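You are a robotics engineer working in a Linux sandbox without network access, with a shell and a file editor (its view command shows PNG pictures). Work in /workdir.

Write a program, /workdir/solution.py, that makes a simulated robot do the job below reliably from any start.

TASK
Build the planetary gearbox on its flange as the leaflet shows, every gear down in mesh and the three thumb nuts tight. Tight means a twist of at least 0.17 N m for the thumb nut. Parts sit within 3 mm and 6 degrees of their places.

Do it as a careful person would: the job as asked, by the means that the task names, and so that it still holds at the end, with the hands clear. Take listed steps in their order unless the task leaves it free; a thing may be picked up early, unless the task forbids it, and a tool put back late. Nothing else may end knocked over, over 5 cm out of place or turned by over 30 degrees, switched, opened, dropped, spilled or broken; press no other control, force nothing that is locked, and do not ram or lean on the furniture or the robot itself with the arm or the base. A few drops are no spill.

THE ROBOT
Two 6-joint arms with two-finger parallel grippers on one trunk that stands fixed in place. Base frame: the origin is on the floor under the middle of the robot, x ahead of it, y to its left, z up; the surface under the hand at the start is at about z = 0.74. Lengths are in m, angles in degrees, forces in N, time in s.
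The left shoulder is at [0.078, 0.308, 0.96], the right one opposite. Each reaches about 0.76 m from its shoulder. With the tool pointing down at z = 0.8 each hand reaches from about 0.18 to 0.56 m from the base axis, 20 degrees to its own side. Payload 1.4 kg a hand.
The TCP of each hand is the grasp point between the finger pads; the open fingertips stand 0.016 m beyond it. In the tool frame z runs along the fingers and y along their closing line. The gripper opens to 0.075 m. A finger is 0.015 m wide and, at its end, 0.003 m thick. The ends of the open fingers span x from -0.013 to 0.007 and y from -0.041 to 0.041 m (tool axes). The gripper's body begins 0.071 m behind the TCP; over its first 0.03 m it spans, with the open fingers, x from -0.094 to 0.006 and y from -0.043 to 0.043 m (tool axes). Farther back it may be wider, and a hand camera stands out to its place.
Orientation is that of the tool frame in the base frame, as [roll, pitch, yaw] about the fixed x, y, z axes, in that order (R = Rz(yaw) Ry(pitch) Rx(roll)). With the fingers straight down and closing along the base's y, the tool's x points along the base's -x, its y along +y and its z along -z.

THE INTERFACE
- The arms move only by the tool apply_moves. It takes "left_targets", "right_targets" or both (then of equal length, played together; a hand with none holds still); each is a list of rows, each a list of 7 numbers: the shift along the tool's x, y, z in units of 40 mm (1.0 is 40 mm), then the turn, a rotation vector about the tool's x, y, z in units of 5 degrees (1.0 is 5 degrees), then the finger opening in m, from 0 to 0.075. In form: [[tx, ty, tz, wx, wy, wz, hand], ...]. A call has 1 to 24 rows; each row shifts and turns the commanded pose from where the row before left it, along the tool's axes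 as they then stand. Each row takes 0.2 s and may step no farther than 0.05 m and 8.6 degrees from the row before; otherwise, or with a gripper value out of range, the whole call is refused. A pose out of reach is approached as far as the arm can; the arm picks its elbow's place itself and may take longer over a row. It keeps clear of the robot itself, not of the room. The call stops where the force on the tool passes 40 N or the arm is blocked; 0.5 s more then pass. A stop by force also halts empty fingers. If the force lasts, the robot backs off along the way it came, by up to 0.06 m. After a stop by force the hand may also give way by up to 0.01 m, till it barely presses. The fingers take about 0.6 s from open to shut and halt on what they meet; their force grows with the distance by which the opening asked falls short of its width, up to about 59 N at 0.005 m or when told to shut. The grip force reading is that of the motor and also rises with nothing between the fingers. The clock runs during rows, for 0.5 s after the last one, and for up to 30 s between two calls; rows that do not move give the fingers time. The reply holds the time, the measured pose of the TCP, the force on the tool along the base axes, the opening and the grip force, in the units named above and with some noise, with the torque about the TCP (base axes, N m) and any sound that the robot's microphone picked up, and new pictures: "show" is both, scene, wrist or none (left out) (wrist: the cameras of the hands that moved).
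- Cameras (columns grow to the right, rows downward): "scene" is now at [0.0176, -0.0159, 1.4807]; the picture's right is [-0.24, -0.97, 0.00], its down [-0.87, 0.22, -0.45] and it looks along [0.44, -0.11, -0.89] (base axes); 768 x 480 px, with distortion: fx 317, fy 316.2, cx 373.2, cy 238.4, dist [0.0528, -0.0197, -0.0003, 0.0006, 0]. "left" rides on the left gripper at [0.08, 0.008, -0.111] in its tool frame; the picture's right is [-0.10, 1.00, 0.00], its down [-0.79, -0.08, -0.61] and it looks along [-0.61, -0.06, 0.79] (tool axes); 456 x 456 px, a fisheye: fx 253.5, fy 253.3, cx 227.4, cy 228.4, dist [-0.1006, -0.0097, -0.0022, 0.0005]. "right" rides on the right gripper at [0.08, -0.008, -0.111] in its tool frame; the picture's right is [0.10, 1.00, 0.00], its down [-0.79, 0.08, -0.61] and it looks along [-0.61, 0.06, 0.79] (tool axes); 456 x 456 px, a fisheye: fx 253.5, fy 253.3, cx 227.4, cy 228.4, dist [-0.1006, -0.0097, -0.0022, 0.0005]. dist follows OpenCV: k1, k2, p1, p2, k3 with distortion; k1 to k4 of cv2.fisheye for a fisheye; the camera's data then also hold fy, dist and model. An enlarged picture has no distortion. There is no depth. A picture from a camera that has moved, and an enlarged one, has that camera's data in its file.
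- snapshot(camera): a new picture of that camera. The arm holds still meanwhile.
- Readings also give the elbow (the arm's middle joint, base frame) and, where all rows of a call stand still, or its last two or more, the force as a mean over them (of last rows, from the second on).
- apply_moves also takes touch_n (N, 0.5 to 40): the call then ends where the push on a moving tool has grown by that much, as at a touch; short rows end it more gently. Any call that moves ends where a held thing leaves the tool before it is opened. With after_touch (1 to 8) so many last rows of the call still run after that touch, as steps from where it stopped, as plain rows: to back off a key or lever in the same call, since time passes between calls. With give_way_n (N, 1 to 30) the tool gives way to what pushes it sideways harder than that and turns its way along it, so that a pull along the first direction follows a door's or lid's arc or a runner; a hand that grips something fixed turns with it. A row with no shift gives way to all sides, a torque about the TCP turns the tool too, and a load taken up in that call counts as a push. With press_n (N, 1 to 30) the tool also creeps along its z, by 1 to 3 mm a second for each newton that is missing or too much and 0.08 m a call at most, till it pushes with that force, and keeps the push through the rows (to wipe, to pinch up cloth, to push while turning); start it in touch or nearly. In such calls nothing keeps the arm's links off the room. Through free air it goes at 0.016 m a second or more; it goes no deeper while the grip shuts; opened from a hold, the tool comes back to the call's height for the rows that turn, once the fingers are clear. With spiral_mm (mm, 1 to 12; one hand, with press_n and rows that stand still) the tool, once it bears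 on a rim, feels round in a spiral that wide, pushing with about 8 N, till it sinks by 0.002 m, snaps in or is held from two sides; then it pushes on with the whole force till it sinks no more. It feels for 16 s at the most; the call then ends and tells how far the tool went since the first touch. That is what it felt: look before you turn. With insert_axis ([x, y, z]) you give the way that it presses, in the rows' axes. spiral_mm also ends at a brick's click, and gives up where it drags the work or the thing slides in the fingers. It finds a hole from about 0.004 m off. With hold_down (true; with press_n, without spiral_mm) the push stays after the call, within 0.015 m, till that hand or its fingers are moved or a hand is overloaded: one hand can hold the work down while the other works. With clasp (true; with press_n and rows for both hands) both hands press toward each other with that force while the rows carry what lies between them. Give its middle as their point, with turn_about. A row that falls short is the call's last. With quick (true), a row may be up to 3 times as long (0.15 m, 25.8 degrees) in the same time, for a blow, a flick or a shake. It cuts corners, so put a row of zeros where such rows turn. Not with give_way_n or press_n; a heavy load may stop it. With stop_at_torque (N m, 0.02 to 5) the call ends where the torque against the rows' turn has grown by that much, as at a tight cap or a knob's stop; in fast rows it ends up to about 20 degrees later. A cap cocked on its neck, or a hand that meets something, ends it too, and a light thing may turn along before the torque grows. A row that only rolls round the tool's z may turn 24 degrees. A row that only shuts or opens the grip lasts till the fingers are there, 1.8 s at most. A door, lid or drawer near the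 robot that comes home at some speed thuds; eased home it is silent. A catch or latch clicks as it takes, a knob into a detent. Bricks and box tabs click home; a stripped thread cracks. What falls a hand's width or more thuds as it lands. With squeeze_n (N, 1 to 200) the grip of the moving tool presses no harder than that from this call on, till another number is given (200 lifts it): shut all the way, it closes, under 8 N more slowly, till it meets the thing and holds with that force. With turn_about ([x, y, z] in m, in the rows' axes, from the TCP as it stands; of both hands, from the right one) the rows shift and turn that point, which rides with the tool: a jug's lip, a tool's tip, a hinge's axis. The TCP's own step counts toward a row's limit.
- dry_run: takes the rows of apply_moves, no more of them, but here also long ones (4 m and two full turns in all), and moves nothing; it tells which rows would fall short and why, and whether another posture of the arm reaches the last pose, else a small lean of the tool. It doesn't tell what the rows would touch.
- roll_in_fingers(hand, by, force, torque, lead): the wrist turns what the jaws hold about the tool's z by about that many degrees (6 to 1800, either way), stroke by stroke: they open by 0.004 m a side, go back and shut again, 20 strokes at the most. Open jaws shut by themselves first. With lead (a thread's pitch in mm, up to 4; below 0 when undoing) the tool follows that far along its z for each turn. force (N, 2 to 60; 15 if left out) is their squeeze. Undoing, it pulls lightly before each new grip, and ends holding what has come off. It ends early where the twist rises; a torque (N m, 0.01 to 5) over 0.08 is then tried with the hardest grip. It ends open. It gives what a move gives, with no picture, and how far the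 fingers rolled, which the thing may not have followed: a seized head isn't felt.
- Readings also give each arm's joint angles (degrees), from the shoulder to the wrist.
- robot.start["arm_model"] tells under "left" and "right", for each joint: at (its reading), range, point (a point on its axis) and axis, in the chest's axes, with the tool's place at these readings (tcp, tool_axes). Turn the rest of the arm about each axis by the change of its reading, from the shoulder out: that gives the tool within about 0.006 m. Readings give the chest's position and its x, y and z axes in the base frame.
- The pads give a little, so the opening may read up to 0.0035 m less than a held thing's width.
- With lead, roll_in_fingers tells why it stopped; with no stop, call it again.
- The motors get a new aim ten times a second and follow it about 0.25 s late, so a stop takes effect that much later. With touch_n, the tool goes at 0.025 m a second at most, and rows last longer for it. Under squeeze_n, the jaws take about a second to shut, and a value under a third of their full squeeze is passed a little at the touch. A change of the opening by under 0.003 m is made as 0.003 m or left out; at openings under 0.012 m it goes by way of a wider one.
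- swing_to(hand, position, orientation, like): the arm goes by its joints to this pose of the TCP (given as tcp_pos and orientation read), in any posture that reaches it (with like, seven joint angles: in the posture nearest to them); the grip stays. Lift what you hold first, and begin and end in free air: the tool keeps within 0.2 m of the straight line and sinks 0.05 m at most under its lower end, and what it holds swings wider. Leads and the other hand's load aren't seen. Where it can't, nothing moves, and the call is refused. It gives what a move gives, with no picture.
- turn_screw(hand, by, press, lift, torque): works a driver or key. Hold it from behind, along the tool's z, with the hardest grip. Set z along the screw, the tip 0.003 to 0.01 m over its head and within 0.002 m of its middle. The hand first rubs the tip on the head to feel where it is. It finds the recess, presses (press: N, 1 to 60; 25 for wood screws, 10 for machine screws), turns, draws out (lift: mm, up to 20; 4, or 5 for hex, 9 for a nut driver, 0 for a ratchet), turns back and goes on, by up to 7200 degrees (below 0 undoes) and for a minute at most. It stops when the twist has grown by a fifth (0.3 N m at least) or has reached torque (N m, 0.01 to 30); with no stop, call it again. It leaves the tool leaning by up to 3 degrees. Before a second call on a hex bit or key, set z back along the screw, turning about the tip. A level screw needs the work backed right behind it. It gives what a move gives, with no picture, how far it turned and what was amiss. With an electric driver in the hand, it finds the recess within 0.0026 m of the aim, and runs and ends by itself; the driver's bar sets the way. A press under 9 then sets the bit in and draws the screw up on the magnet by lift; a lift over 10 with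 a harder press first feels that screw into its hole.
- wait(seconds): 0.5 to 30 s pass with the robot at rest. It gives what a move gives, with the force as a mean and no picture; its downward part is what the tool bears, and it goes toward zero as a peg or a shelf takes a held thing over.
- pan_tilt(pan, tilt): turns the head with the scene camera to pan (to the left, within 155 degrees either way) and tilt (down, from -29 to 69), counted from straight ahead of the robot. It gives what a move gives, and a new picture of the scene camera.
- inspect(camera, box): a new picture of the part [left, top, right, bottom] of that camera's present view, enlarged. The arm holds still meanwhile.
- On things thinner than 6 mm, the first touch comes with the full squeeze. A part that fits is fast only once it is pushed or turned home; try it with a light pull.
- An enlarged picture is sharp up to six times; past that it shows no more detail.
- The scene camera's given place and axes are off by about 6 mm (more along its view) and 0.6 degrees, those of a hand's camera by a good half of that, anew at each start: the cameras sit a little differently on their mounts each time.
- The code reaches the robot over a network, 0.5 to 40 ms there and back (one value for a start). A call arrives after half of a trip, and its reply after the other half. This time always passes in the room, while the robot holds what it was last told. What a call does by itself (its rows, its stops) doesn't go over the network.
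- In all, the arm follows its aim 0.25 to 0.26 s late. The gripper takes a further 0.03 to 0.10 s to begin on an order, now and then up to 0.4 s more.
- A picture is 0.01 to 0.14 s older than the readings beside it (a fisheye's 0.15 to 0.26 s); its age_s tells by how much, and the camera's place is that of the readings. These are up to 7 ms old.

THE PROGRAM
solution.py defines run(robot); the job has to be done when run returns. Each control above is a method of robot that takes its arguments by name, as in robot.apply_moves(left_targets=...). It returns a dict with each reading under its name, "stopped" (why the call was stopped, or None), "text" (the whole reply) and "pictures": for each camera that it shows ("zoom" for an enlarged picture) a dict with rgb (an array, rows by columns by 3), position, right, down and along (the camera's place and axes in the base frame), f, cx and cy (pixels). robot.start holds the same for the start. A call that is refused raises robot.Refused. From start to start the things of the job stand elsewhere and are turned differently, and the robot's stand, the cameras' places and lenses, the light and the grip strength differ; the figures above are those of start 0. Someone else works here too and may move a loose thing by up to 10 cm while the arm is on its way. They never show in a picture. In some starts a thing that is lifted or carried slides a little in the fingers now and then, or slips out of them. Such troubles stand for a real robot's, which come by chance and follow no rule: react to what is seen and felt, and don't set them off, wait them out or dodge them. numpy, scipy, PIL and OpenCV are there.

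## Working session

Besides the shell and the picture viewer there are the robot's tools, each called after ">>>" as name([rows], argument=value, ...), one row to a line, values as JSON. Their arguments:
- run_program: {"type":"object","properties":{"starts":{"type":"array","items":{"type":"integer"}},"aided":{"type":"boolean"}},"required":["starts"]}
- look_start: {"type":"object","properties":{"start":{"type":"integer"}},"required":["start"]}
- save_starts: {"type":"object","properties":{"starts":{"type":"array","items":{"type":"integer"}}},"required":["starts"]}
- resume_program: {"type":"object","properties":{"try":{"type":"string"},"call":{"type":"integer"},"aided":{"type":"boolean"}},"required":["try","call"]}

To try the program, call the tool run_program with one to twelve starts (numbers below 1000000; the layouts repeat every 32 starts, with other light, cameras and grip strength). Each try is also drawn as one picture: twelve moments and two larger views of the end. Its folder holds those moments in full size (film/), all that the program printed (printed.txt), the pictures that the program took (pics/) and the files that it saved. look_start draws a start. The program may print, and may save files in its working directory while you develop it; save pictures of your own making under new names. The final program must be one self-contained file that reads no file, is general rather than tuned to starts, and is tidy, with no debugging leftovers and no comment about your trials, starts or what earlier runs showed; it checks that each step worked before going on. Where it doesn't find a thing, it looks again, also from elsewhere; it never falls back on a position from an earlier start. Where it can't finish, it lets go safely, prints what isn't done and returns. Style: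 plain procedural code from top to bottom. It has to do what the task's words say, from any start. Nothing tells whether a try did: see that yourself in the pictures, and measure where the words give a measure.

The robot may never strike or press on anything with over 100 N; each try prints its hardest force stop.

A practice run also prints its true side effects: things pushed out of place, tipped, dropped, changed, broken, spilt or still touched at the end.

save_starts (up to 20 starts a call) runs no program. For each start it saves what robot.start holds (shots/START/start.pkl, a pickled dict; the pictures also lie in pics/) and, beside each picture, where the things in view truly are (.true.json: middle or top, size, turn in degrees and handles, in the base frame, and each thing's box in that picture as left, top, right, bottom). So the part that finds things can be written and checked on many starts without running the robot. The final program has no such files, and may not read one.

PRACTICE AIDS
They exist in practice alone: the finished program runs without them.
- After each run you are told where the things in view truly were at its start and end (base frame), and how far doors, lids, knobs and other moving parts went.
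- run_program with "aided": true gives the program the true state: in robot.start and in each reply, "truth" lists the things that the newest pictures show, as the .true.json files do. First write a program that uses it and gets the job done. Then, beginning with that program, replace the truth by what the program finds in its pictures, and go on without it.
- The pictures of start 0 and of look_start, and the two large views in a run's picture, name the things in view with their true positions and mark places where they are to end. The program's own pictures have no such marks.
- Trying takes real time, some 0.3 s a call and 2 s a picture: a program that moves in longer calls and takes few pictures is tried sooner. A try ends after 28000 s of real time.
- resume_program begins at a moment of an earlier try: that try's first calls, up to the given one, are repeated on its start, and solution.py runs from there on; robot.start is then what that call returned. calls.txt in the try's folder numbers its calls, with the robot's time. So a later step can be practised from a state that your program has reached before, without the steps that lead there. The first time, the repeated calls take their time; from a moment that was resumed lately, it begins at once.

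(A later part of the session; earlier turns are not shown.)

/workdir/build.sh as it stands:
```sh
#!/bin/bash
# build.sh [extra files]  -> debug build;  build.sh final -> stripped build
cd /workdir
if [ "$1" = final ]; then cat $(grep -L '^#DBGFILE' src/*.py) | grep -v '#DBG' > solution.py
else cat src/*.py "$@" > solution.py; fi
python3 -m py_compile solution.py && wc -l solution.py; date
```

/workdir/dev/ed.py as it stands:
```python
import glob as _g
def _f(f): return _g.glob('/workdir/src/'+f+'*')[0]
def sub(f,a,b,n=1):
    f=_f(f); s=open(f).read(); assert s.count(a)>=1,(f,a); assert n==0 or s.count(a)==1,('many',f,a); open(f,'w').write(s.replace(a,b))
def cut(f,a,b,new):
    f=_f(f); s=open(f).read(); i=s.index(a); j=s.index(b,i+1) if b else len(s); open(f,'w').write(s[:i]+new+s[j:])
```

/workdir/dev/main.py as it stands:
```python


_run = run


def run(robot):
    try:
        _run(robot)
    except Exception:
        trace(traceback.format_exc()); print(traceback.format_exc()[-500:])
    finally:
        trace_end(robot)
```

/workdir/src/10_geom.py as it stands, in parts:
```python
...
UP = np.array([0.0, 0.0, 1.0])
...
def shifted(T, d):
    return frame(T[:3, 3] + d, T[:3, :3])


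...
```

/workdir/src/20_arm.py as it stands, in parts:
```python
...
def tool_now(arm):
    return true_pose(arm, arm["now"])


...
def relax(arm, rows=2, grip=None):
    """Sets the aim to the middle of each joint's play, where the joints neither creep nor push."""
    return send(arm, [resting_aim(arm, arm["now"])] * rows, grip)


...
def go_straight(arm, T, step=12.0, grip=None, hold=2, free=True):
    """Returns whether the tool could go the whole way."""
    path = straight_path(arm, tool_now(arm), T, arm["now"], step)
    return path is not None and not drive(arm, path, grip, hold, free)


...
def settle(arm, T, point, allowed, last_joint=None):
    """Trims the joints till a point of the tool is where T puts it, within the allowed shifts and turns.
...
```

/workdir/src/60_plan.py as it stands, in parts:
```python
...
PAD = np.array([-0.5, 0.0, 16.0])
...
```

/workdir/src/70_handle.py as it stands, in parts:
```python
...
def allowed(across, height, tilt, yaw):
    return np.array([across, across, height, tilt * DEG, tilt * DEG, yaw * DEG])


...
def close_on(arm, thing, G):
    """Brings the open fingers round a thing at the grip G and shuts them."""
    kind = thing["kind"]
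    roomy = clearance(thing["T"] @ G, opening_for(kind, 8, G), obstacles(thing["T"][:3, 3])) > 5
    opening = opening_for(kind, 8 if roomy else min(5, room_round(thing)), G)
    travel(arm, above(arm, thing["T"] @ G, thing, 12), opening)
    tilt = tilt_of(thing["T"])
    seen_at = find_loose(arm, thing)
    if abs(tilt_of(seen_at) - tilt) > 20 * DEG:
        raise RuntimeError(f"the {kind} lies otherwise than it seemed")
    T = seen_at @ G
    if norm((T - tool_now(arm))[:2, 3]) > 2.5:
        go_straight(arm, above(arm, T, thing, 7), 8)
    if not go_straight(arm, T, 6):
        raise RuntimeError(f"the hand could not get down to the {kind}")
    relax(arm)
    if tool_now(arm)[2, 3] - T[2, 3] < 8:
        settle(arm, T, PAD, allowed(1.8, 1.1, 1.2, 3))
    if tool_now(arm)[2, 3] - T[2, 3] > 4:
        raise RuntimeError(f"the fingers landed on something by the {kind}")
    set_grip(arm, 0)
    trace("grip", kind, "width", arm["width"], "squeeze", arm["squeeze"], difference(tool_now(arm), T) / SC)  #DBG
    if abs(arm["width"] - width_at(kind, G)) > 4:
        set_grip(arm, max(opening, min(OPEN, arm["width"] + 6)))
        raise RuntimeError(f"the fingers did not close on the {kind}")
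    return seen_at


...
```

```bash
cd /workdir && cat src/80_build.py src/90_run.py
```

```text
# ---------------------------------------------------------------- building the gearbox

STEPS = ["bush", "blue", "ring"] + ["planet"] * 3 + ["orange", "ring"] + ["planet"] * 3 + ["red", "cover"] + ["nut"] * 3
# The height of a part's underside above the table at home in the first stage (a nut's at the thread), and how deep it goes in.
HOME = {"bush": 10.4, "blue": 6.0, "ring": 20.0, "planet": 36.0, "orange": 38.0, "red": 62.0, "cover": 72.0, "nut": 92.0}
DEPTH = {"bush": 9.6, "blue": 22.0, "planet": 16.0, "orange": 16.0, "red": 18.0}
TURNS_FREELY = ("bush", "blue", "nut")
ORANGE_TEETH = 15 * DEG


def next_kind():
    return (STEPS + [None])[len(stack())]


def top_carrier():
    carriers = the("blue", "stack") + the("orange", "stack")
    return carriers[-1] if carriers else None


def meshed_planet(carrier, ring, third):
    """The pose of a planet on one of a carrier's pins with its teeth in the gaps of a ring's."""
    way, gap = yaw_of(carrier) + third, yaw_of(ring)
    return frame(apply(carrier, polar(PIN_RADIUS, third)) * [1, 1, 0] + (ring[2, 3] + HOME["planet"] - HOME["ring"]) * UP, turn((0, 0, 3 * gap - 2 * way)))


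def seats_for(kind):
    """All poses in which the next part of this kind is at home, and how far above them it first meets the work."""
    F, rings = the("flange")[0]["T"], the("ring", "stack")
    centre = shifted(F, HOME[kind] * UP)
    if kind == "planet":
        taken_pins = [planet["third"] for planet in the("planet", "stack") if planet["carrier"] is top_carrier()]
        homes = [meshed_planet(top_carrier()["T"], rings[-1]["T"], third) for third in THIRDS if third not in taken_pins]
    elif kind in ("orange", "red"):
        teeth = 4 * yaw_of(top_carrier()["T"]) - 3 * yaw_of(rings[-1]["T"]) + 15 * DEG - ORANGE_TEETH * (kind == "orange")
        homes = [upright(*top_carrier()["T"][:2, 3], centre[2, 3], teeth)]
    elif kind == "nut":
        studs = [centre @ frame(polar(STUD_RADIUS, third)) for third in THIRDS]
        homes = [S for S in studs if all(norm((S - nut["T"])[:2, 3]) > 20 for nut in the("nut", "stack"))]
    elif kind == "blue":
        homes = [upright(*the("bush")[0]["T"][:2, 3], centre[2, 3])]
    else:
        homes = [shifted(centre, STAGE_HEIGHT * len(rings) * (kind == "ring") * UP)]
    step = 10 if kind in TURNS_FREELY else 120 if kind in ("ring", "cover") else 30
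    seats = [S @ upright(yaw=yaw * DEG) for S in homes for yaw in range(0, 360, step)]
    return seats, DEPTH.get(kind, TABLE + STUD_TOP - seats[0][2, 3])


def nearest_seat(kind, T):
    seats, depth = seats_for(kind)
    S = min(seats, key=lambda S: norm((S - T)[:2, 3]) + abs(wrap(yaw_of(S) - yaw_of(T))) / DEG / 10)
    return (upright(*S[:3, 3], yaw_of(T)) if kind in TURNS_FREELY else S), depth


def see_work(arm, view=None):
    """Measures the flange and how the top carrier stands. Returns the view, and what takes the model's frame to the hand's."""
    flange = the("flange")[0]
    view = locate(arm, flange, 4 if arm["landmark"] is flange else 10, view) or locate(arm, flange, 30)
    if view is None:
        raise RuntimeError("the flange is not where it was")
    local = view["seen at"] @ inverse(flange["T"])
    carrier = top_carrier()
    if carrier and not the("cover", "stack"):
        planets = [planet for planet in the("planet", "stack") if planet["carrier"] is carrier]
        others = [(SHAPES[thing["kind"]], local @ thing["T"]) for thing in [flange] + stack() if not any(thing is own for own in [carrier] + planets)]
        group = [(SHAPES[carrier["kind"]], np.eye(4))] + [(HUB, inverse(carrier["T"]) @ planet["T"]) for planet in planets]
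        fit, support, _ = search([view], group, spun(local @ carrier["T"], 24 * DEG, 2 * DEG), disc_of_shifts(1, 0.7), 0.8, allowed(0.5, 0.3, 0.4, 1.5), others, 2)
        trace("   carrier", support, difference(inverse(local) @ fit, carrier["T"]) / SC)  #DBG
        trace_fit(view, group, fit, others, support)  #DBG
        if support > 0.4:
            fit = inverse(local) @ fit
            carrier["T"] = upright(*fit[:2, 3], carrier["T"][2, 3], yaw_of(fit))
            for planet in planets:
                planet["T"] = meshed_planet(carrier["T"], the("ring", "stack")[-1]["T"], planet["third"])
    return view, local


def aim_at_seat(arm, near):
    """Looks at the work and the held part. Returns the tool's pose with that part at home, the seat, and its depth."""
    thing = arm["held"]
    if not check_hold(arm):
        raise RuntimeError(f"the {thing['kind']} can't be made out in the fingers")
    local = see_work(arm)[1]
    S, depth = nearest_seat(thing["kind"], near)
    return local @ S @ inverse(arm["hold"]), S, depth


def over_work(arm, T):
    """The pose T raised till the hand and its load clear the studs, and drawn in if the arm can't get that high."""
    lift = max(0, STUD_TOP + 16 - lowest(T, arm["width"], load_boxes(arm))) * UP
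    for inward in range(0, 100, 10):
        U = shifted(T, lift - polar(inward, bearing(arm, T[:3, 3])))
        if reachable(arm, U) is not None:
            return U
    raise RuntimeError("the work is out of reach")


def line_up(arm, S, offset):
    """Brings the held part just over its seat, so that turning the shoulder alone takes it in. Returns as aim_at_seat."""
    T, S, depth = aim_at_seat(arm, S)
    underside = arm["hold"][:3, 3]
    for _ in range(4):
        entry = shifted(T, depth * UP + offset)
        q = joints_for(arm, entry, arm["now"])
        if q is None:
            raise RuntimeError("the work is out of reach")
        hover = true_pose(arm, q - np.eye(6)[1] * 5.5 / distance_from(arm, entry[:3, 3]))
        miss = difference(hover, tool_now(arm))
        if norm(miss[:2]) > 3 or abs(miss[2]) > 3 or norm(miss[3:]) > 2 * DEG:
            if miss[2] < -25:
                go_straight(arm, shifted(hover, -miss[2] * 0.8 * UP), 8, hold=0)
            if not go_straight(arm, hover, 7):
                raise RuntimeError("the hand could not get down to the work")
            relax(arm)
            T, S, depth = aim_at_seat(arm, S)
        elif settle(arm, entry, underside, allowed(0.45, 0.45, 0.9, 0.45 if arm["held"]["kind"] in ("ring", "cover") else 1.5), 1) > 2:
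            T, S, depth = aim_at_seat(arm, S)
        else:
            break
    return T, S, depth


def dip(arm, T):
    """Turns the shoulder alone till the tool would be as low as T."""
    drop = (tool_now(arm)[2, 3] - T[2, 3]) / -jacobian(arm, arm["now"])[2, 1]
    aims = [leading_aim(arm, arm["now"] + np.eye(6)[1] * drop * share, np.eye(6)[1]) for share in (0.2, 0.5, 0.8, 1, 1, 1)]
    if send(arm, aims):
        raise RuntimeError("the hand was stopped on its way down")


def note_built(thing, S):
    thing["T"], thing["where"] = S, "stack"
    if thing["kind"] == "planet":
        thing["carrier"] = top_carrier()
        thing["third"] = min(THIRDS, key=lambda third: norm((apply(top_carrier()["T"], polar(PIN_RADIUS, third)) - S[:3, 3])[:2]))
    things[:] = [other for other in things if other is not thing] + [thing]


def fit_in(arm, S):
    """Puts the held part on its seat and lets go."""
    kind = arm["held"]["kind"]
    travel(arm, over_work(arm, S @ inverse(arm["hold"])))
    felt = np.zeros(3)
    for offset in [np.zeros(3)] * 3 + [polar(0.8, way * DEG) for way in (0, 180, 90, 270)]:
        T, S, depth = line_up(arm, S, felt + offset)
        sight = (tool_now(arm) @ arm["mount"])[:3, 3] - (T @ arm["hold"])[:3, 3] - depth * UP
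        dip(arm, shifted(T, (depth - 3) * UP))
        trace("   dipped", float(tool_now(arm)[2, 3] - T[2, 3] - depth), difference(tool_now(arm) @ arm["hold"], T @ arm["hold"]) / SC)  #DBG
        left = lower(arm, T, 7 if depth < 25 else 12, (0.5 if kind in ("ring", "cover") else 2.5) * DEG, depth)
        trace("FIT", kind, "left", float(left), "of", float(depth))  #DBG
        if left < (4.5 if kind in ("planet", "orange", "red") else 2.5):
            break
        if abs(left - depth) < 3.5:
            # Pictures misjudge mostly the distance along the line of sight, and the height of the touch shows by how much.
            felt = sight / sight[2] * np.clip(left - depth + 0.2, -1.5, 1.8)
        relax(arm)
        go_straight(arm, shifted(T, (depth + 6) * UP), 6)
        relax(arm)
    else:
        raise RuntimeError(f"the {kind} would not go in")
    relax(arm)
    thing = let_go(arm, "work", 3.5)
    note_built(thing, S)
    go_straight(arm, shifted(T, 8 * UP), 5, hold=0)
    go_straight(arm, over_work(arm, T), 10)
    relax(arm)
    return thing


def check_seated(arm, thing):
    """Makes sure that a part that was just built in is down on its seat."""
    view, local = see_work(arm)
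    kind = thing["kind"]
    others = [(SHAPES[other["kind"]], local @ other["T"]) for other in the("flange") + stack() if other is not thing]
    poses = spun(local @ thing["T"], {"blue": 20, "orange": 16, "planet": 10, "red": 15}.get(kind, 0) * DEG, 4 * DEG)
    T, support, _ = search([view], group_of(thing), poses, disc_of_shifts(2.5, 1.2, np.arange(-3, 20.0, 1.5)), 1.2, allowed(1, 5, 1.5, 3), others)
    off = difference(inverse(local) @ T, thing["T"])
    trace("SEATED", kind, "sup", support, off / SC)  #DBG
    trace_fit(view, group_of(thing), T, others, support, "seated")  #DBG
    if support < LEAST_SUPPORT - 0.12:
        lose(thing, "is not in its place")
    if off[2] > 4.5:
        thing["T"], thing["where"] = inverse(local) @ T, "work"
        raise RuntimeError(f"the {kind} is not down in its place")
    thing["T"] = nudged(thing["T"], off * [1, 1, 0, 0, 0, kind in PERIOD])


def plan_building(kind, parts, hands=HANDS):
    seats, depth = seats_for(kind)
    for thing in parts:
        leans = BUILDING_LEANS if stands(thing) else (-16, -8) + BUILDING_LEANS
        plan = plan_transfer(thing, [(0, S) for S in seats], leans, True, hands, depth + 14)
        if plan:
            return (thing, *plan)
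    return None


def build_next():
    """Does one piece of the next step: builds its part in, or else moves it to where that can be done."""
    kind = next_kind()
    parts = the(kind, "work") or sorted(the(kind, "table"), key=lambda thing: min(distance_from(arm, thing["T"][:3, 3]) for arm in builders({"kind": kind})))
    if not parts:
        raise RuntimeError(f"no {kind} was found")
    plan = plan_building(kind, parts)
    if plan:
        thing, arm, G, _ = plan
        look_first(arm, thing, G)
        plan = plan_building(kind, [thing], [arm["hand"]])
        parts = [thing]
    if not plan or (whim() > 6.5 and stands(parts[0])):
        return shift_thing(parts[0])
    thing, arm, G, S = plan
    trace("BUILD", len(stack()), kind, arm["hand"], thing["T"][:2, 3], "lean", tilt_of(G @ frame(R=POINTING_DOWN)) / DEG, "twist", wrap(heading_of(S @ G) - bearing(arm, S[:3, 3])) / DEG)  #DBG
    take(arm, thing, G)
    check_seated(arm, fit_in(arm, S))


# ---------------------------------------------------------------- the job

def survey(robot):
    """Finds all loose things anew with the head's camera, from up to three sides."""
    for arm in arms.values():
        park(arm)
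        arm["landmark"] = None
    before = [thing for thing in things if stands(thing) and thing["kind"] not in ("flange", "leaflet")]
    things[:] = [thing for thing in things if not any(thing is old for old in before)]
    flange_seen = False
    for pan, tilt in ((0, 58), (12, 52), (-12, 64)):
        flange_seen |= read_survey(survey_views(robot, pan, tilt))
        if flange_seen and not any(missing(kind) for kind in GRIP):
            break
    trace("SURVEY", flange_seen, "missing", {kind: missing(kind) for kind in COUNT if missing(kind)}, "lying", [(t["kind"], int(tilt_of(t["T"]) / DEG)) for t in things if tilt_of(t["T"]) > 0.1])  #DBG
    for old in before:
        same = [thing for thing in the(old["kind"]) if stands(thing) and norm((thing["T"] - old["T"])[:2, 3]) < 14]
        if same:
            same[0].update(old, T=upright(*old["T"][:3, 3], yaw_of(same[0]["T"])))
        elif missing(old["kind"]) and not taken(old["kind"], old["T"][:3, 3]):
            things.append(old)
    if not the("flange"):
        raise RuntimeError("the flange was not found")


def calibrate(arm):
    """Learns how the camera sits on the hand, then the arm's errors from looking at the flange from several sides."""
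    flange = the("flange")[0]
    for aside in (0, 20, -20):
        travel(arm, tool_pose(out_from(arm, 330, arm["side"] * aside * DEG, 930), 0))
        if calibrate_mount(arm):
            break
    for heading, lean, height, back in ((0, 10, 905, 60), (0, 38, 900, 60), (65, 0, 890, 70), (0, 0, 890, 80), (-65, 0, 890, 70), (-20, 22, 920, 90)):
        if look_from(arm, middle_of(flange), heading, lean, height, back):
            locate(arm, flange)
    arm["calibrated"] = True


def prepare_work_spot():
    """Does one piece of bringing the flange to where it can be built on. Returns whether it is there."""
    flange = the("flange")[0]
    p = flange["T"][:3, 3].copy()
    if work["spot"] is None:
        work["spot"] = choose_work_spot()
        trace("SPOT", work["spot"])  #DBG
    for thing in things:
        if thing["where"] == "work" and thing["kind"] != next_kind():
            shift_thing(thing)
            return False
    if handy(p) and (stack() or norm(work["spot"] - p) < 45):
        work["spot"] = p
        return True
    loose, hinders = in_the_way([work["spot"]])
    for thing, hinder in zip(loose, hinders[0]):
        if hinder and thing["kind"] in GRIP:
            shift_thing(thing)
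            return False
    draw_flange()
    if norm(flange["T"][:3, 3] - p) < 6:
        work["spot"] = None
        raise RuntimeError("the flange would not come nearer")
    return False


def free_hands():
    """Lifts the hands off whatever they were at, and puts down what they hold."""
    for arm in arms.values():
        if not arm["parked"]:
            regain_aim(arm)
            if arm["held"] and arm["width"] < EMPTY:
                forget(arm["held"])
            if not arm["held"] and arm["grip"] == 0:
                # Even shut fingers have room for a stud between them, and would lift the flange by it.
                set_grip(arm, np.clip(arm["width"] + 8, 14, OPEN))
            rise(arm, max(0, STUD_TOP + 12 - lowest(tool_now(arm), arm["width"], load_boxes(arm))))
            if arm["held"]:
                set_aside(arm)


def left_to_do():
    return ([f"build in the {kind}" for kind in STEPS[len(stack()):]]
            + ["tighten a nut"] * (COUNT["nut"] - sum(bool(nut.get("tight")) for nut in the("nut", "stack"))))


def do_next_piece(robot):
    if work["unsure"]:
        free_hands()
        find_again(robot)
        work["unsure"] = False
    checkpoint(robot)  #DBG
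    if prepare_work_spot():
        if next_kind():
            build_next()
        else:
            screw_down(next(nut for nut in the("nut", "stack") if not nut.get("tight")))


def run(robot):
    robot = Counting(robot)  #DBG
    things.clear()
    scene.update(lift=0.0, edges=None, spots={}, empty=[])
    work.update(spot=None, setbacks=0, unsure=True, lost=[])
    for hand in HANDS:
        if "STATE" in globals(): restore(robot, STATE); robot.calls = STATE_CALL; break  #DBG
        set_up_arm(robot, hand)
    for _ in range(150):
        count = len(left_to_do())
        if count == 0 or work["setbacks"] > 10:
            break
        try:
            do_next_piece(robot)
            work["setbacks"] *= len(left_to_do()) == count
        except (RuntimeError, ValueError, robot.Refused) as trouble:
            print("Setback:", trouble)
            trace("SETBACK", trouble, [line.split(", in ")[-1].split()[0] for line in traceback.format_exc().splitlines() if ", in " in line]); trace_end(robot)  #DBG
            work.update(setbacks=work["setbacks"] + 1, unsure=True)
    for _ in range(3):
        try:
            free_hands()
            for arm in arms.values():
                park(arm)
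            break
        except (RuntimeError, robot.Refused) as trouble:
            print("Setback:", trouble)
    print("Not done: " + ", ".join(left_to_do()) + "." if left_to_do() else "The gearbox is built and its nuts are tight.")
```

```bash
cd /workdir && python3 - <<'E'
exec(open('/workdir/dev/ed.py').read())
sub('70','''    if not go_straight(arm, T, 6):
        raise RuntimeError(f"the hand could not get down to the {kind}")
    relax(arm)
    if tool_now(arm)[2, 3] - T[2, 3] < 8:
        settle(arm, T, PAD, allowed(1.8, 1.1, 1.2, 3))
''','''    high = 0.0
    for _ in range(2):
        # Far out, the shoulder's friction can hold the hand up by some millimetres.
        if not go_straight(arm, shifted(T, -0.7 * min(high, 10) * UP), 6):
            raise RuntimeError(f"the hand could not get down to the {kind}")
        relax(arm)
        high = tool_now(arm)[2, 3] - T[2, 3]
        if high < 5:
            break
    if high < 8:
        settle(arm, T, PAD, allowed(1.8, 1.1, 1.2, 3))
''')
E
cat src/87_hunt.py src/85_nuts.py; ./build.sh dev/main.py
```

```text
# ---------------------------------------------------------------- looking for parts that have dropped or been moved

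def look_from(arm, p, heading, lean, height, back):
    """Takes the hand to a pose so far back from p, or as near to that as it can. Returns whether there was one."""
    way = bearing(arm, p)
    for inward in sorted(range(-100, 300, 20), key=abs):
        spot = p - polar(back, way + heading * DEG) - polar(inward, way)
        T = tool_pose((spot[0], spot[1], height), way + heading * DEG, lean * DEG)
        q = reachable(arm, T)
        if q is not None and q[2] > 36 * DEG and clearance(T, OPEN, obstacles()) > 30:
            travel(arm, T, OPEN)
            return True
    return False


def known_bodies(view, p, local):
    """The shapes of the known things round p, with their poses as a view shows them."""
    bodies = []
    for thing in things:
        if thing["kind"] != "leaflet" and norm((thing["T"][:3, 3] - p)[:2]) < 170:
            T = local @ thing["T"]
            if thing["where"] != "stack" and thing["kind"] != "flange":
                fit, support, _ = search([view], group_of(thing), spun(T, 10 * DEG, 5 * DEG), disc_of_shifts(9, 2), 2, allowed(5, 3, 1, 8), tries=2)
                T = fit if support > LEAST_SUPPORT else T
            bodies.append((SHAPES[thing["kind"]], T))
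    return bodies


def without(view, bodies):
    """The view with the edges that the bodies explain left out of its edge maps."""
    unexplained = np.ones((8,) + view["image"].shape[:2], np.uint8)
    for s, T in bodies:
        pixels, normals = pixels_and_normals(view, T, *visible_edges(view, [(s, np.eye(4))], T, [body for body in bodies if body[1] is not T]))
        for near in (-1, 0, 1):
            unexplained[((direction_of(normals) + near) % 8, *np.round(pixels).astype(int).T[::-1])] = 0
    return dict({key: value for key, value in view.items() if isinstance(key, str)},
                unexplained=[cv2.erode(layer, np.ones((5, 5))) for layer in unexplained])


def could_lie(kind, T, floor, bodies):
    """Whether a part at T would be over the table, neither sunk into anything nor afloat, and not one of the bodies itself."""
    skin = apply(T, SHAPES[kind]["skin"])
    points, middle = np.vstack([skin, apply(T, SHAPES[kind]["points"])]), apply(T, UP * HEIGHT[kind] / 2)
    sunk = sum(inside(s, apply(inverse(U), points), 2).mean() + inside(SHAPES[kind], apply(inverse(T) @ U, s["points"]), 2).sum() / len(points) for s, U in bodies)
    borne = skin[:, 2].min() < floor + 9 or any(inside(s, apply(inverse(U), points), -7).any() for s, U in bodies)
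    apart = [middle - apply(U, UP * HEIGHT[kind] / 2) for s, U in bodies if s["kind"] == kind]
    twin = any(norm(d[:2]) < 0.9 * SIZE[kind] and abs(d[2]) < 0.7 * HEIGHT[kind] for d in apart)
    return skin[:, 2].min() > floor - 9 and sunk < 0.03 and borne and not twin and room_to_edge(middle) > 5 and not on_leaflet(middle)


def height_under(P, bodies, reach):
    """How high the highest broad piece of the bodies is within reach of each of the points P, counted from these."""
    heights = np.zeros(len(P))
    for s, T in bodies:
        for x, y, bore, radius, _, high in s["tubes"] + [(0, 0, 0, 44, 0, 15)] * (s["kind"] == "cover"):
            top = apply(T, (x, y, high))
            away = norm((P - top)[:, :2])
            heights = np.maximum(heights, (top[2] - P[:, 2]) * (away < radius + reach) * (away >= bore - reach) * (radius > 5))
    return heights


def resting_places(kind, p, radius, step, top, bodies):
    """The shifts from p to where a part may have come to rest. A large one may hang on the studs, up to the height top."""
    shifts = disc_of_shifts(radius, step)
    low, high = (height_under(p + shifts, bodies, reach) for reach in (0, 0.8 * SIZE[kind]))
    layers = [low, (low + high) / 2, high] if SIZE[kind] < 25 else [np.minimum(z, 5 * high) for z in np.linspace(0, top, 7)]
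    shifts = np.unique(np.vstack([shifts + np.outer(np.round(z / 4) * 4, UP) for z in layers]), axis=0)
    return shifts[room_to_edge(p + shifts) > 8]


def share_shown(view, kind, T, bodies):
    """How much of a part at T would be in the picture and not hidden."""
    group = [(SHAPES[kind], np.eye(4))]
    free = len(visible_edges(view, group, T, bodies)[0]) / max(1, len(visible_edges(dict(view, blockers=[]), group, T)[0]))
    return free * in_picture(view, project(view, apply(T, SHAPES[kind]["skin"]))).mean()


def fit_anyhow(view, kind, p, radius, top, bodies):
    """Finds a part in any pose within radius of p, on the table or on other things."""
    group, step, best = [(SHAPES[kind], np.eye(4))], max(2.5, SIZE[kind] / 14), (None, 0)
    shifts = resting_places(kind, p, radius, step, top, bodies)
    if SIZE[kind] < 25:
        shifts = shifts[seen(view, p + shifts + 0.8 * HEIGHT[kind] * UP, bodies)]
    if len(shifts) == 0:
        return best
    view = without(view, bodies)
    for tilts, tries in (([0], 6), (np.arange(1, 5 if kind == "planet" else 9) * 22.5, 20 if SIZE[kind] > 25 else 40)):
        fits, tried = candidates([view], group, lying_poses(kind, p, tilts, 22.5), shifts, step, allowed(10, 80, 15, 15), bodies, tries), []
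        for T, _, _ in sorted(fits, key=lambda fit: -fit[1]):
            waist = apply(T, WAIST[kind] * UP)
            fresh = not any(norm(waist - other) < 5 and abs(axis @ T[:3, 2]) > 0.96 for other, axis in tried)
            if len(tried) < 6 and fresh and share_shown(view, kind, T, bodies) > 0.35:
                tried.append((waist, T[:3, 2]))
                T, support = fit_closely(view, kind, T, 4, bodies)
                if share_shown(view, kind, T, bodies) > 0.4 and could_lie(kind, T, p[2], bodies):
                    best = max(best, (T, support - 0.07 * tilt_of(T) / np.pi - 0.05 * false_leads(kind, T)), key=lambda fit: fit[1])
        if best[1] > LEAST_SUPPORT + 0.2:
            break
    return best


def fit_at_seats(view, kind, local, bodies):
    """Finds the next part to be built in on its seat, or on its way down to it."""
    seats, depth = seats_for(kind)
    homes = {S[:2, 3].round().tobytes(): S for S in seats}.values()
    shifts = disc_of_shifts(2.5, 1.2, np.arange(-6, depth + 4, 1.5))
    fits = [search([view], [(SHAPES[kind], np.eye(4))], spun(local @ S, PERIOD.get(kind, 0) / 2 * DEG * (SIZE[kind] < 40), 4 * DEG), shifts, 1.2, allowed(2, 5, 4, 3), bodies)
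            for S in homes]
    return max(fits, key=lambda fit: fit[1])[:2]


def note_found(arm, kind, T, local):
    """Measures a part that was just found, and notes whether it is at home, on the table or on something else."""
    thing = add_thing(kind, T)
    thing["where"] = "work"
    try:
        thing["T"] = T = inverse(local) @ find_loose(arm, thing)
    except RuntimeError:
        return work["lost"].pop()
    seat = nearest_seat(kind, T)[0] if kind == next_kind() else frame()
    if norm((T - seat)[:2, 3]) < 5 and T[2, 3] - seat[2, 3] < 5 and tilt_of(T) < 7 * DEG:
        note_built(thing, shifted(seat, min(0, T[2, 3] - seat[2, 3]) * (kind == "nut") * UP))
    elif apply(T, SHAPES[kind]["skin"])[:, 2].min() < TABLE + 7 and norm((middle_of(thing) - middle_of(the("flange")[0]))[:2]) > 55 + SIZE[kind]:
        thing["T"], thing["where"] = level(T) if tilt_of(T) < 6 * DEG else T, "table"
    trace("FOUND", kind, thing["where"], T[:3, 3], "tilt", tilt_of(T) / DEG)  #DBG


def hunt(kind, p, radius, sides):
    """Looks with a hand's camera, from so many sides, for a missing part within radius of p."""
    arm = nearest_arm(p)
    flange, p = the("flange")[0], np.r_[p[:2], TABLE]
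    by_work = norm((flange["T"][:3, 3] - p)[:2]) < radius + 70
    top = 20 if not by_work else STUD_TOP if SIZE[kind] > 25 else max([20] + [thing["T"][2, 3] + HEIGHT[thing["kind"]] - TABLE for thing in stack()])
    far = np.clip((distance_from(arm, p) - 470) / 220, 0, 1)
    # The first searches take only what is plain to see.
    enough = LEAST_SUPPORT + 0.05 + (0.14 if kind == "nut" else 0.06) * (work["setbacks"] < 3)
    for heading, lean, back in ((0, 0, -40), (50, 15, 10), (-50, 25, 40))[:sides]:
        if missing(kind) and look_from(arm, p, heading * (1 - far / 2) + 10 * (whim() - whim()), max(lean, 40 * far), 900 - 45 * far * (not by_work), back):
            local = see_work(arm)[1] if by_work else np.eye(4)
            view = look(arm, p + top / 2 * UP, radius + SIZE[kind])
            bodies = known_bodies(view, p, local)
            T, support = fit_at_seats(view, kind, local, bodies) if by_work and kind == next_kind() else (None, 0)
            if support < LEAST_SUPPORT + 0.1:
                T, support = fit_anyhow(view, kind, apply(local, p), radius, top, bodies)
            trace("HUNT", kind, p[:2], "top", top, "sup", support, *([] if T is None else [T[:3, 3], "tilt", tilt_of(T) / DEG]))  #DBG
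            LOG.append(dict(kind="hunt", n=view["number"], pose=view["pose"], what=kind, p=p, radius=radius, top=top, bodies=[(s["kind"], U) for s, U in bodies], blockers=[(None, view["blockers"][0][1])], T=T, support=support))  #DBG
            if support > enough:
                note_found(arm, kind, T, local)


def find_again(robot):
    """After a setback, finds the parts again: round where one was lost, with the head's camera, then wherever that shows a likely patch."""
    lost, work["lost"] = work["lost"], []
    for thing in lost:
        hunt(thing["kind"], middle_of(thing), 65, 1 if thing["where"] == "table" else 2)
    survey(robot)
    for arm in arms.values():
        if not arm["calibrated"]:
            calibrate(arm)
    for kind in GRIP:
        for p in scene["spots"].get(kind, [])[:4]:
            hunt(kind, p, 30, 1 + (work["setbacks"] > 1))
        for p in [middle_of(thing) for thing in lost if thing["kind"] == kind] + [middle_of(the("flange")[0])] if missing(kind) else ():
            hunt(kind, p, 80, 3)


# ---------------------------------------------------------------- screwing the nuts down

PITCH, NUT_DOWN = 0.8, 87.0
FULL_TWIST = 105 * DEG
TIGHT = 0.3  # N m


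def at_nut(arm, p, twist):
    """The tool's pose for turning the nut whose underside is at p, facing away from the arm's foot by twist."""
    return tool_pose(p + 6.0 * UP, bearing(arm, p) + twist) @ frame(-PAD)


def stroke(arm, p, twist, to, press=0.0):
    """Turns the hand round the nut at p from one twist to another. Returns the reading of the torque against it."""
    path = [arm["now"]]
    for share in eased(int(abs(to - twist) / (7.5 * DEG))):
        path.append(joints_for(arm, at_nut(arm, p, twist + (to - twist) * share), path[-1]))
        if path[-1] is None:
            raise RuntimeError("a nut is out of reach")
    if drive(arm, path[1:], free=not press, press=press):
        raise RuntimeError("the hand was stopped at a nut")
    trace("   stroke %.0f" % ((to - twist) / DEG), (difference(tool_now(arm), at_nut(arm, p, to)) / SC)[[0, 1, 2, 5]], "lead", (arm["aim"] - arm["now"]) / DEG, "M", float(arm["moment"][2]), "F", arm["force"])  #DBG
    return arm["moment"][2]


def see_nut(arm, nut, p):
    """Finds a nut near p. Returns its place, and its height above the table, which the stud's tip in its bore shows."""
    view, group = look(arm, p + 8 * UP, 24), [(SHAPES["nut"], np.eye(4))]
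    T, support, _ = search([view], group, [frame(p)], disc_of_shifts(10, 1), 1, allowed(4, 1, 0.7, 3))
    tip, tip_support, _ = search([view], [(TIP, np.eye(4))], [T @ frame(13.5 * UP)], np.outer(np.arange(-4, 4, 0.25), T[:3, 2]), 0.3,
                                 allowed(0.15, 3, 0.1, 0.1), [(SHAPES["nut"], T)])
    trace_fit(view, group, T, [], support, "nut")  #DBG
    trace_fit(view, [(TIP, np.eye(4))], tip, [(SHAPES["nut"], T)], tip_support, "tip")  #DBG
    trace("NUT height", float(STUD_TOP - (inverse(T) @ tip)[2, 3]), "sup", support, tip_support, T[:3, 3] - p, [(t["centre"], t["yaw"]) for t in CUR["truth"] or [] if t["name"] == "gearbox flange"])  #DBG
    if support < 0.35 or tip_support < 0.45:
        lose(nut, "can't be made out on its stud")
    return T[:3, 3], STUD_TOP - (inverse(T) @ tip)[2, 3]


def tighten(arm, p, friction):
    """Turns the gripped nut in small steps, bearing down so that the gearbox stays put. Returns the last twist, and whether it got tight."""
    twist, torques = FULL_TWIST, [0.0]
    while twist > -FULL_TWIST + 12 * DEG and min(torques[-2:]) < TIGHT:
        step = (12 if max(torques[-2:]) < 0.09 else 4) * DEG
        torques.append(stroke(arm, p, twist, twist - step, np.clip(10 + 35 * max(torques), 10, 19)) - friction)
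        twist -= step
    return twist, min(torques[-2:]) >= TIGHT


def screw_down(nut):
    """Runs a nut down its thread stroke by stroke, and tightens it."""
    p = nut["T"][:3, 3]
    able = [arm for arm in arms.values() if all(can_work_at(arm, at_nut(arm, p, twist), 8, 0) for twist in (-FULL_TWIST, 0, FULL_TWIST))]
    if not able:
        raise RuntimeError("a nut is out of reach")
    arm = min(able, key=lambda arm: abs(distance_from(arm, p) - 350))
    trace("SCREW", arm["hand"], p, float(distance_from(arm, p)))  #DBG
    travel(arm, over_work(arm, at_nut(arm, p, FULL_TWIST)), opening_for("nut", 10))
    p = apply(see_work(arm)[1], nut["T"][:3, 3])
    floor = p[2] - (nut["T"][2, 3] - TABLE)
    if not go_straight(arm, at_nut(arm, p, FULL_TWIST), 6):
        raise RuntimeError("the hand could not get down to a nut")
    readings = nut.setdefault("readings", [])
    for _ in range(20):
        relax(arm)
        p, height = see_nut(arm, nut, p)
        p[2], nut["T"][2, 3] = floor + height, TABLE + height
        if nut.get("tight"):
            break
        settle(arm, at_nut(arm, p, FULL_TWIST), PAD, allowed(1.2, 1.6, 0.9, 4))
        set_grip(arm, 0)
        if abs(arm["width"] - GRIP["nut"][3]) > 4:
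            raise RuntimeError("the fingers did not close on a nut")
        friction = np.median(readings) if len(readings) > 2 else 0.1
        if height < NUT_DOWN + 0.45 or (readings and readings[-1] > friction + 0.14):
            twist, nut["tight"] = tighten(arm, p, friction)
        else:
            twist = max(-FULL_TWIST, FULL_TWIST - (height - NUT_DOWN - 0.2) / PITCH * 2 * np.pi)
            readings.append(stroke(arm, p, FULL_TWIST, twist, 8))
        relax(arm)
        regain_aim(arm)
        set_grip(arm, opening_for("nut", 10))
        p = np.r_[apply(tool_now(arm), PAD)[:2], p[2]]
        if not nut.get("tight"):
            stroke(arm, p, twist, FULL_TWIST)
    rise(arm, 35)
    set_landmark(arm, the("flange")[0], 6, 8 * DEG)
    if not nut.get("tight"):
        raise RuntimeError("a nut would not get tight")
    if height > NUT_DOWN + 1.5:
        nut["tight"] = False
        raise RuntimeError("a nut jams before it is down")
2591 solution.py
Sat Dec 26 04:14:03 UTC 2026
```

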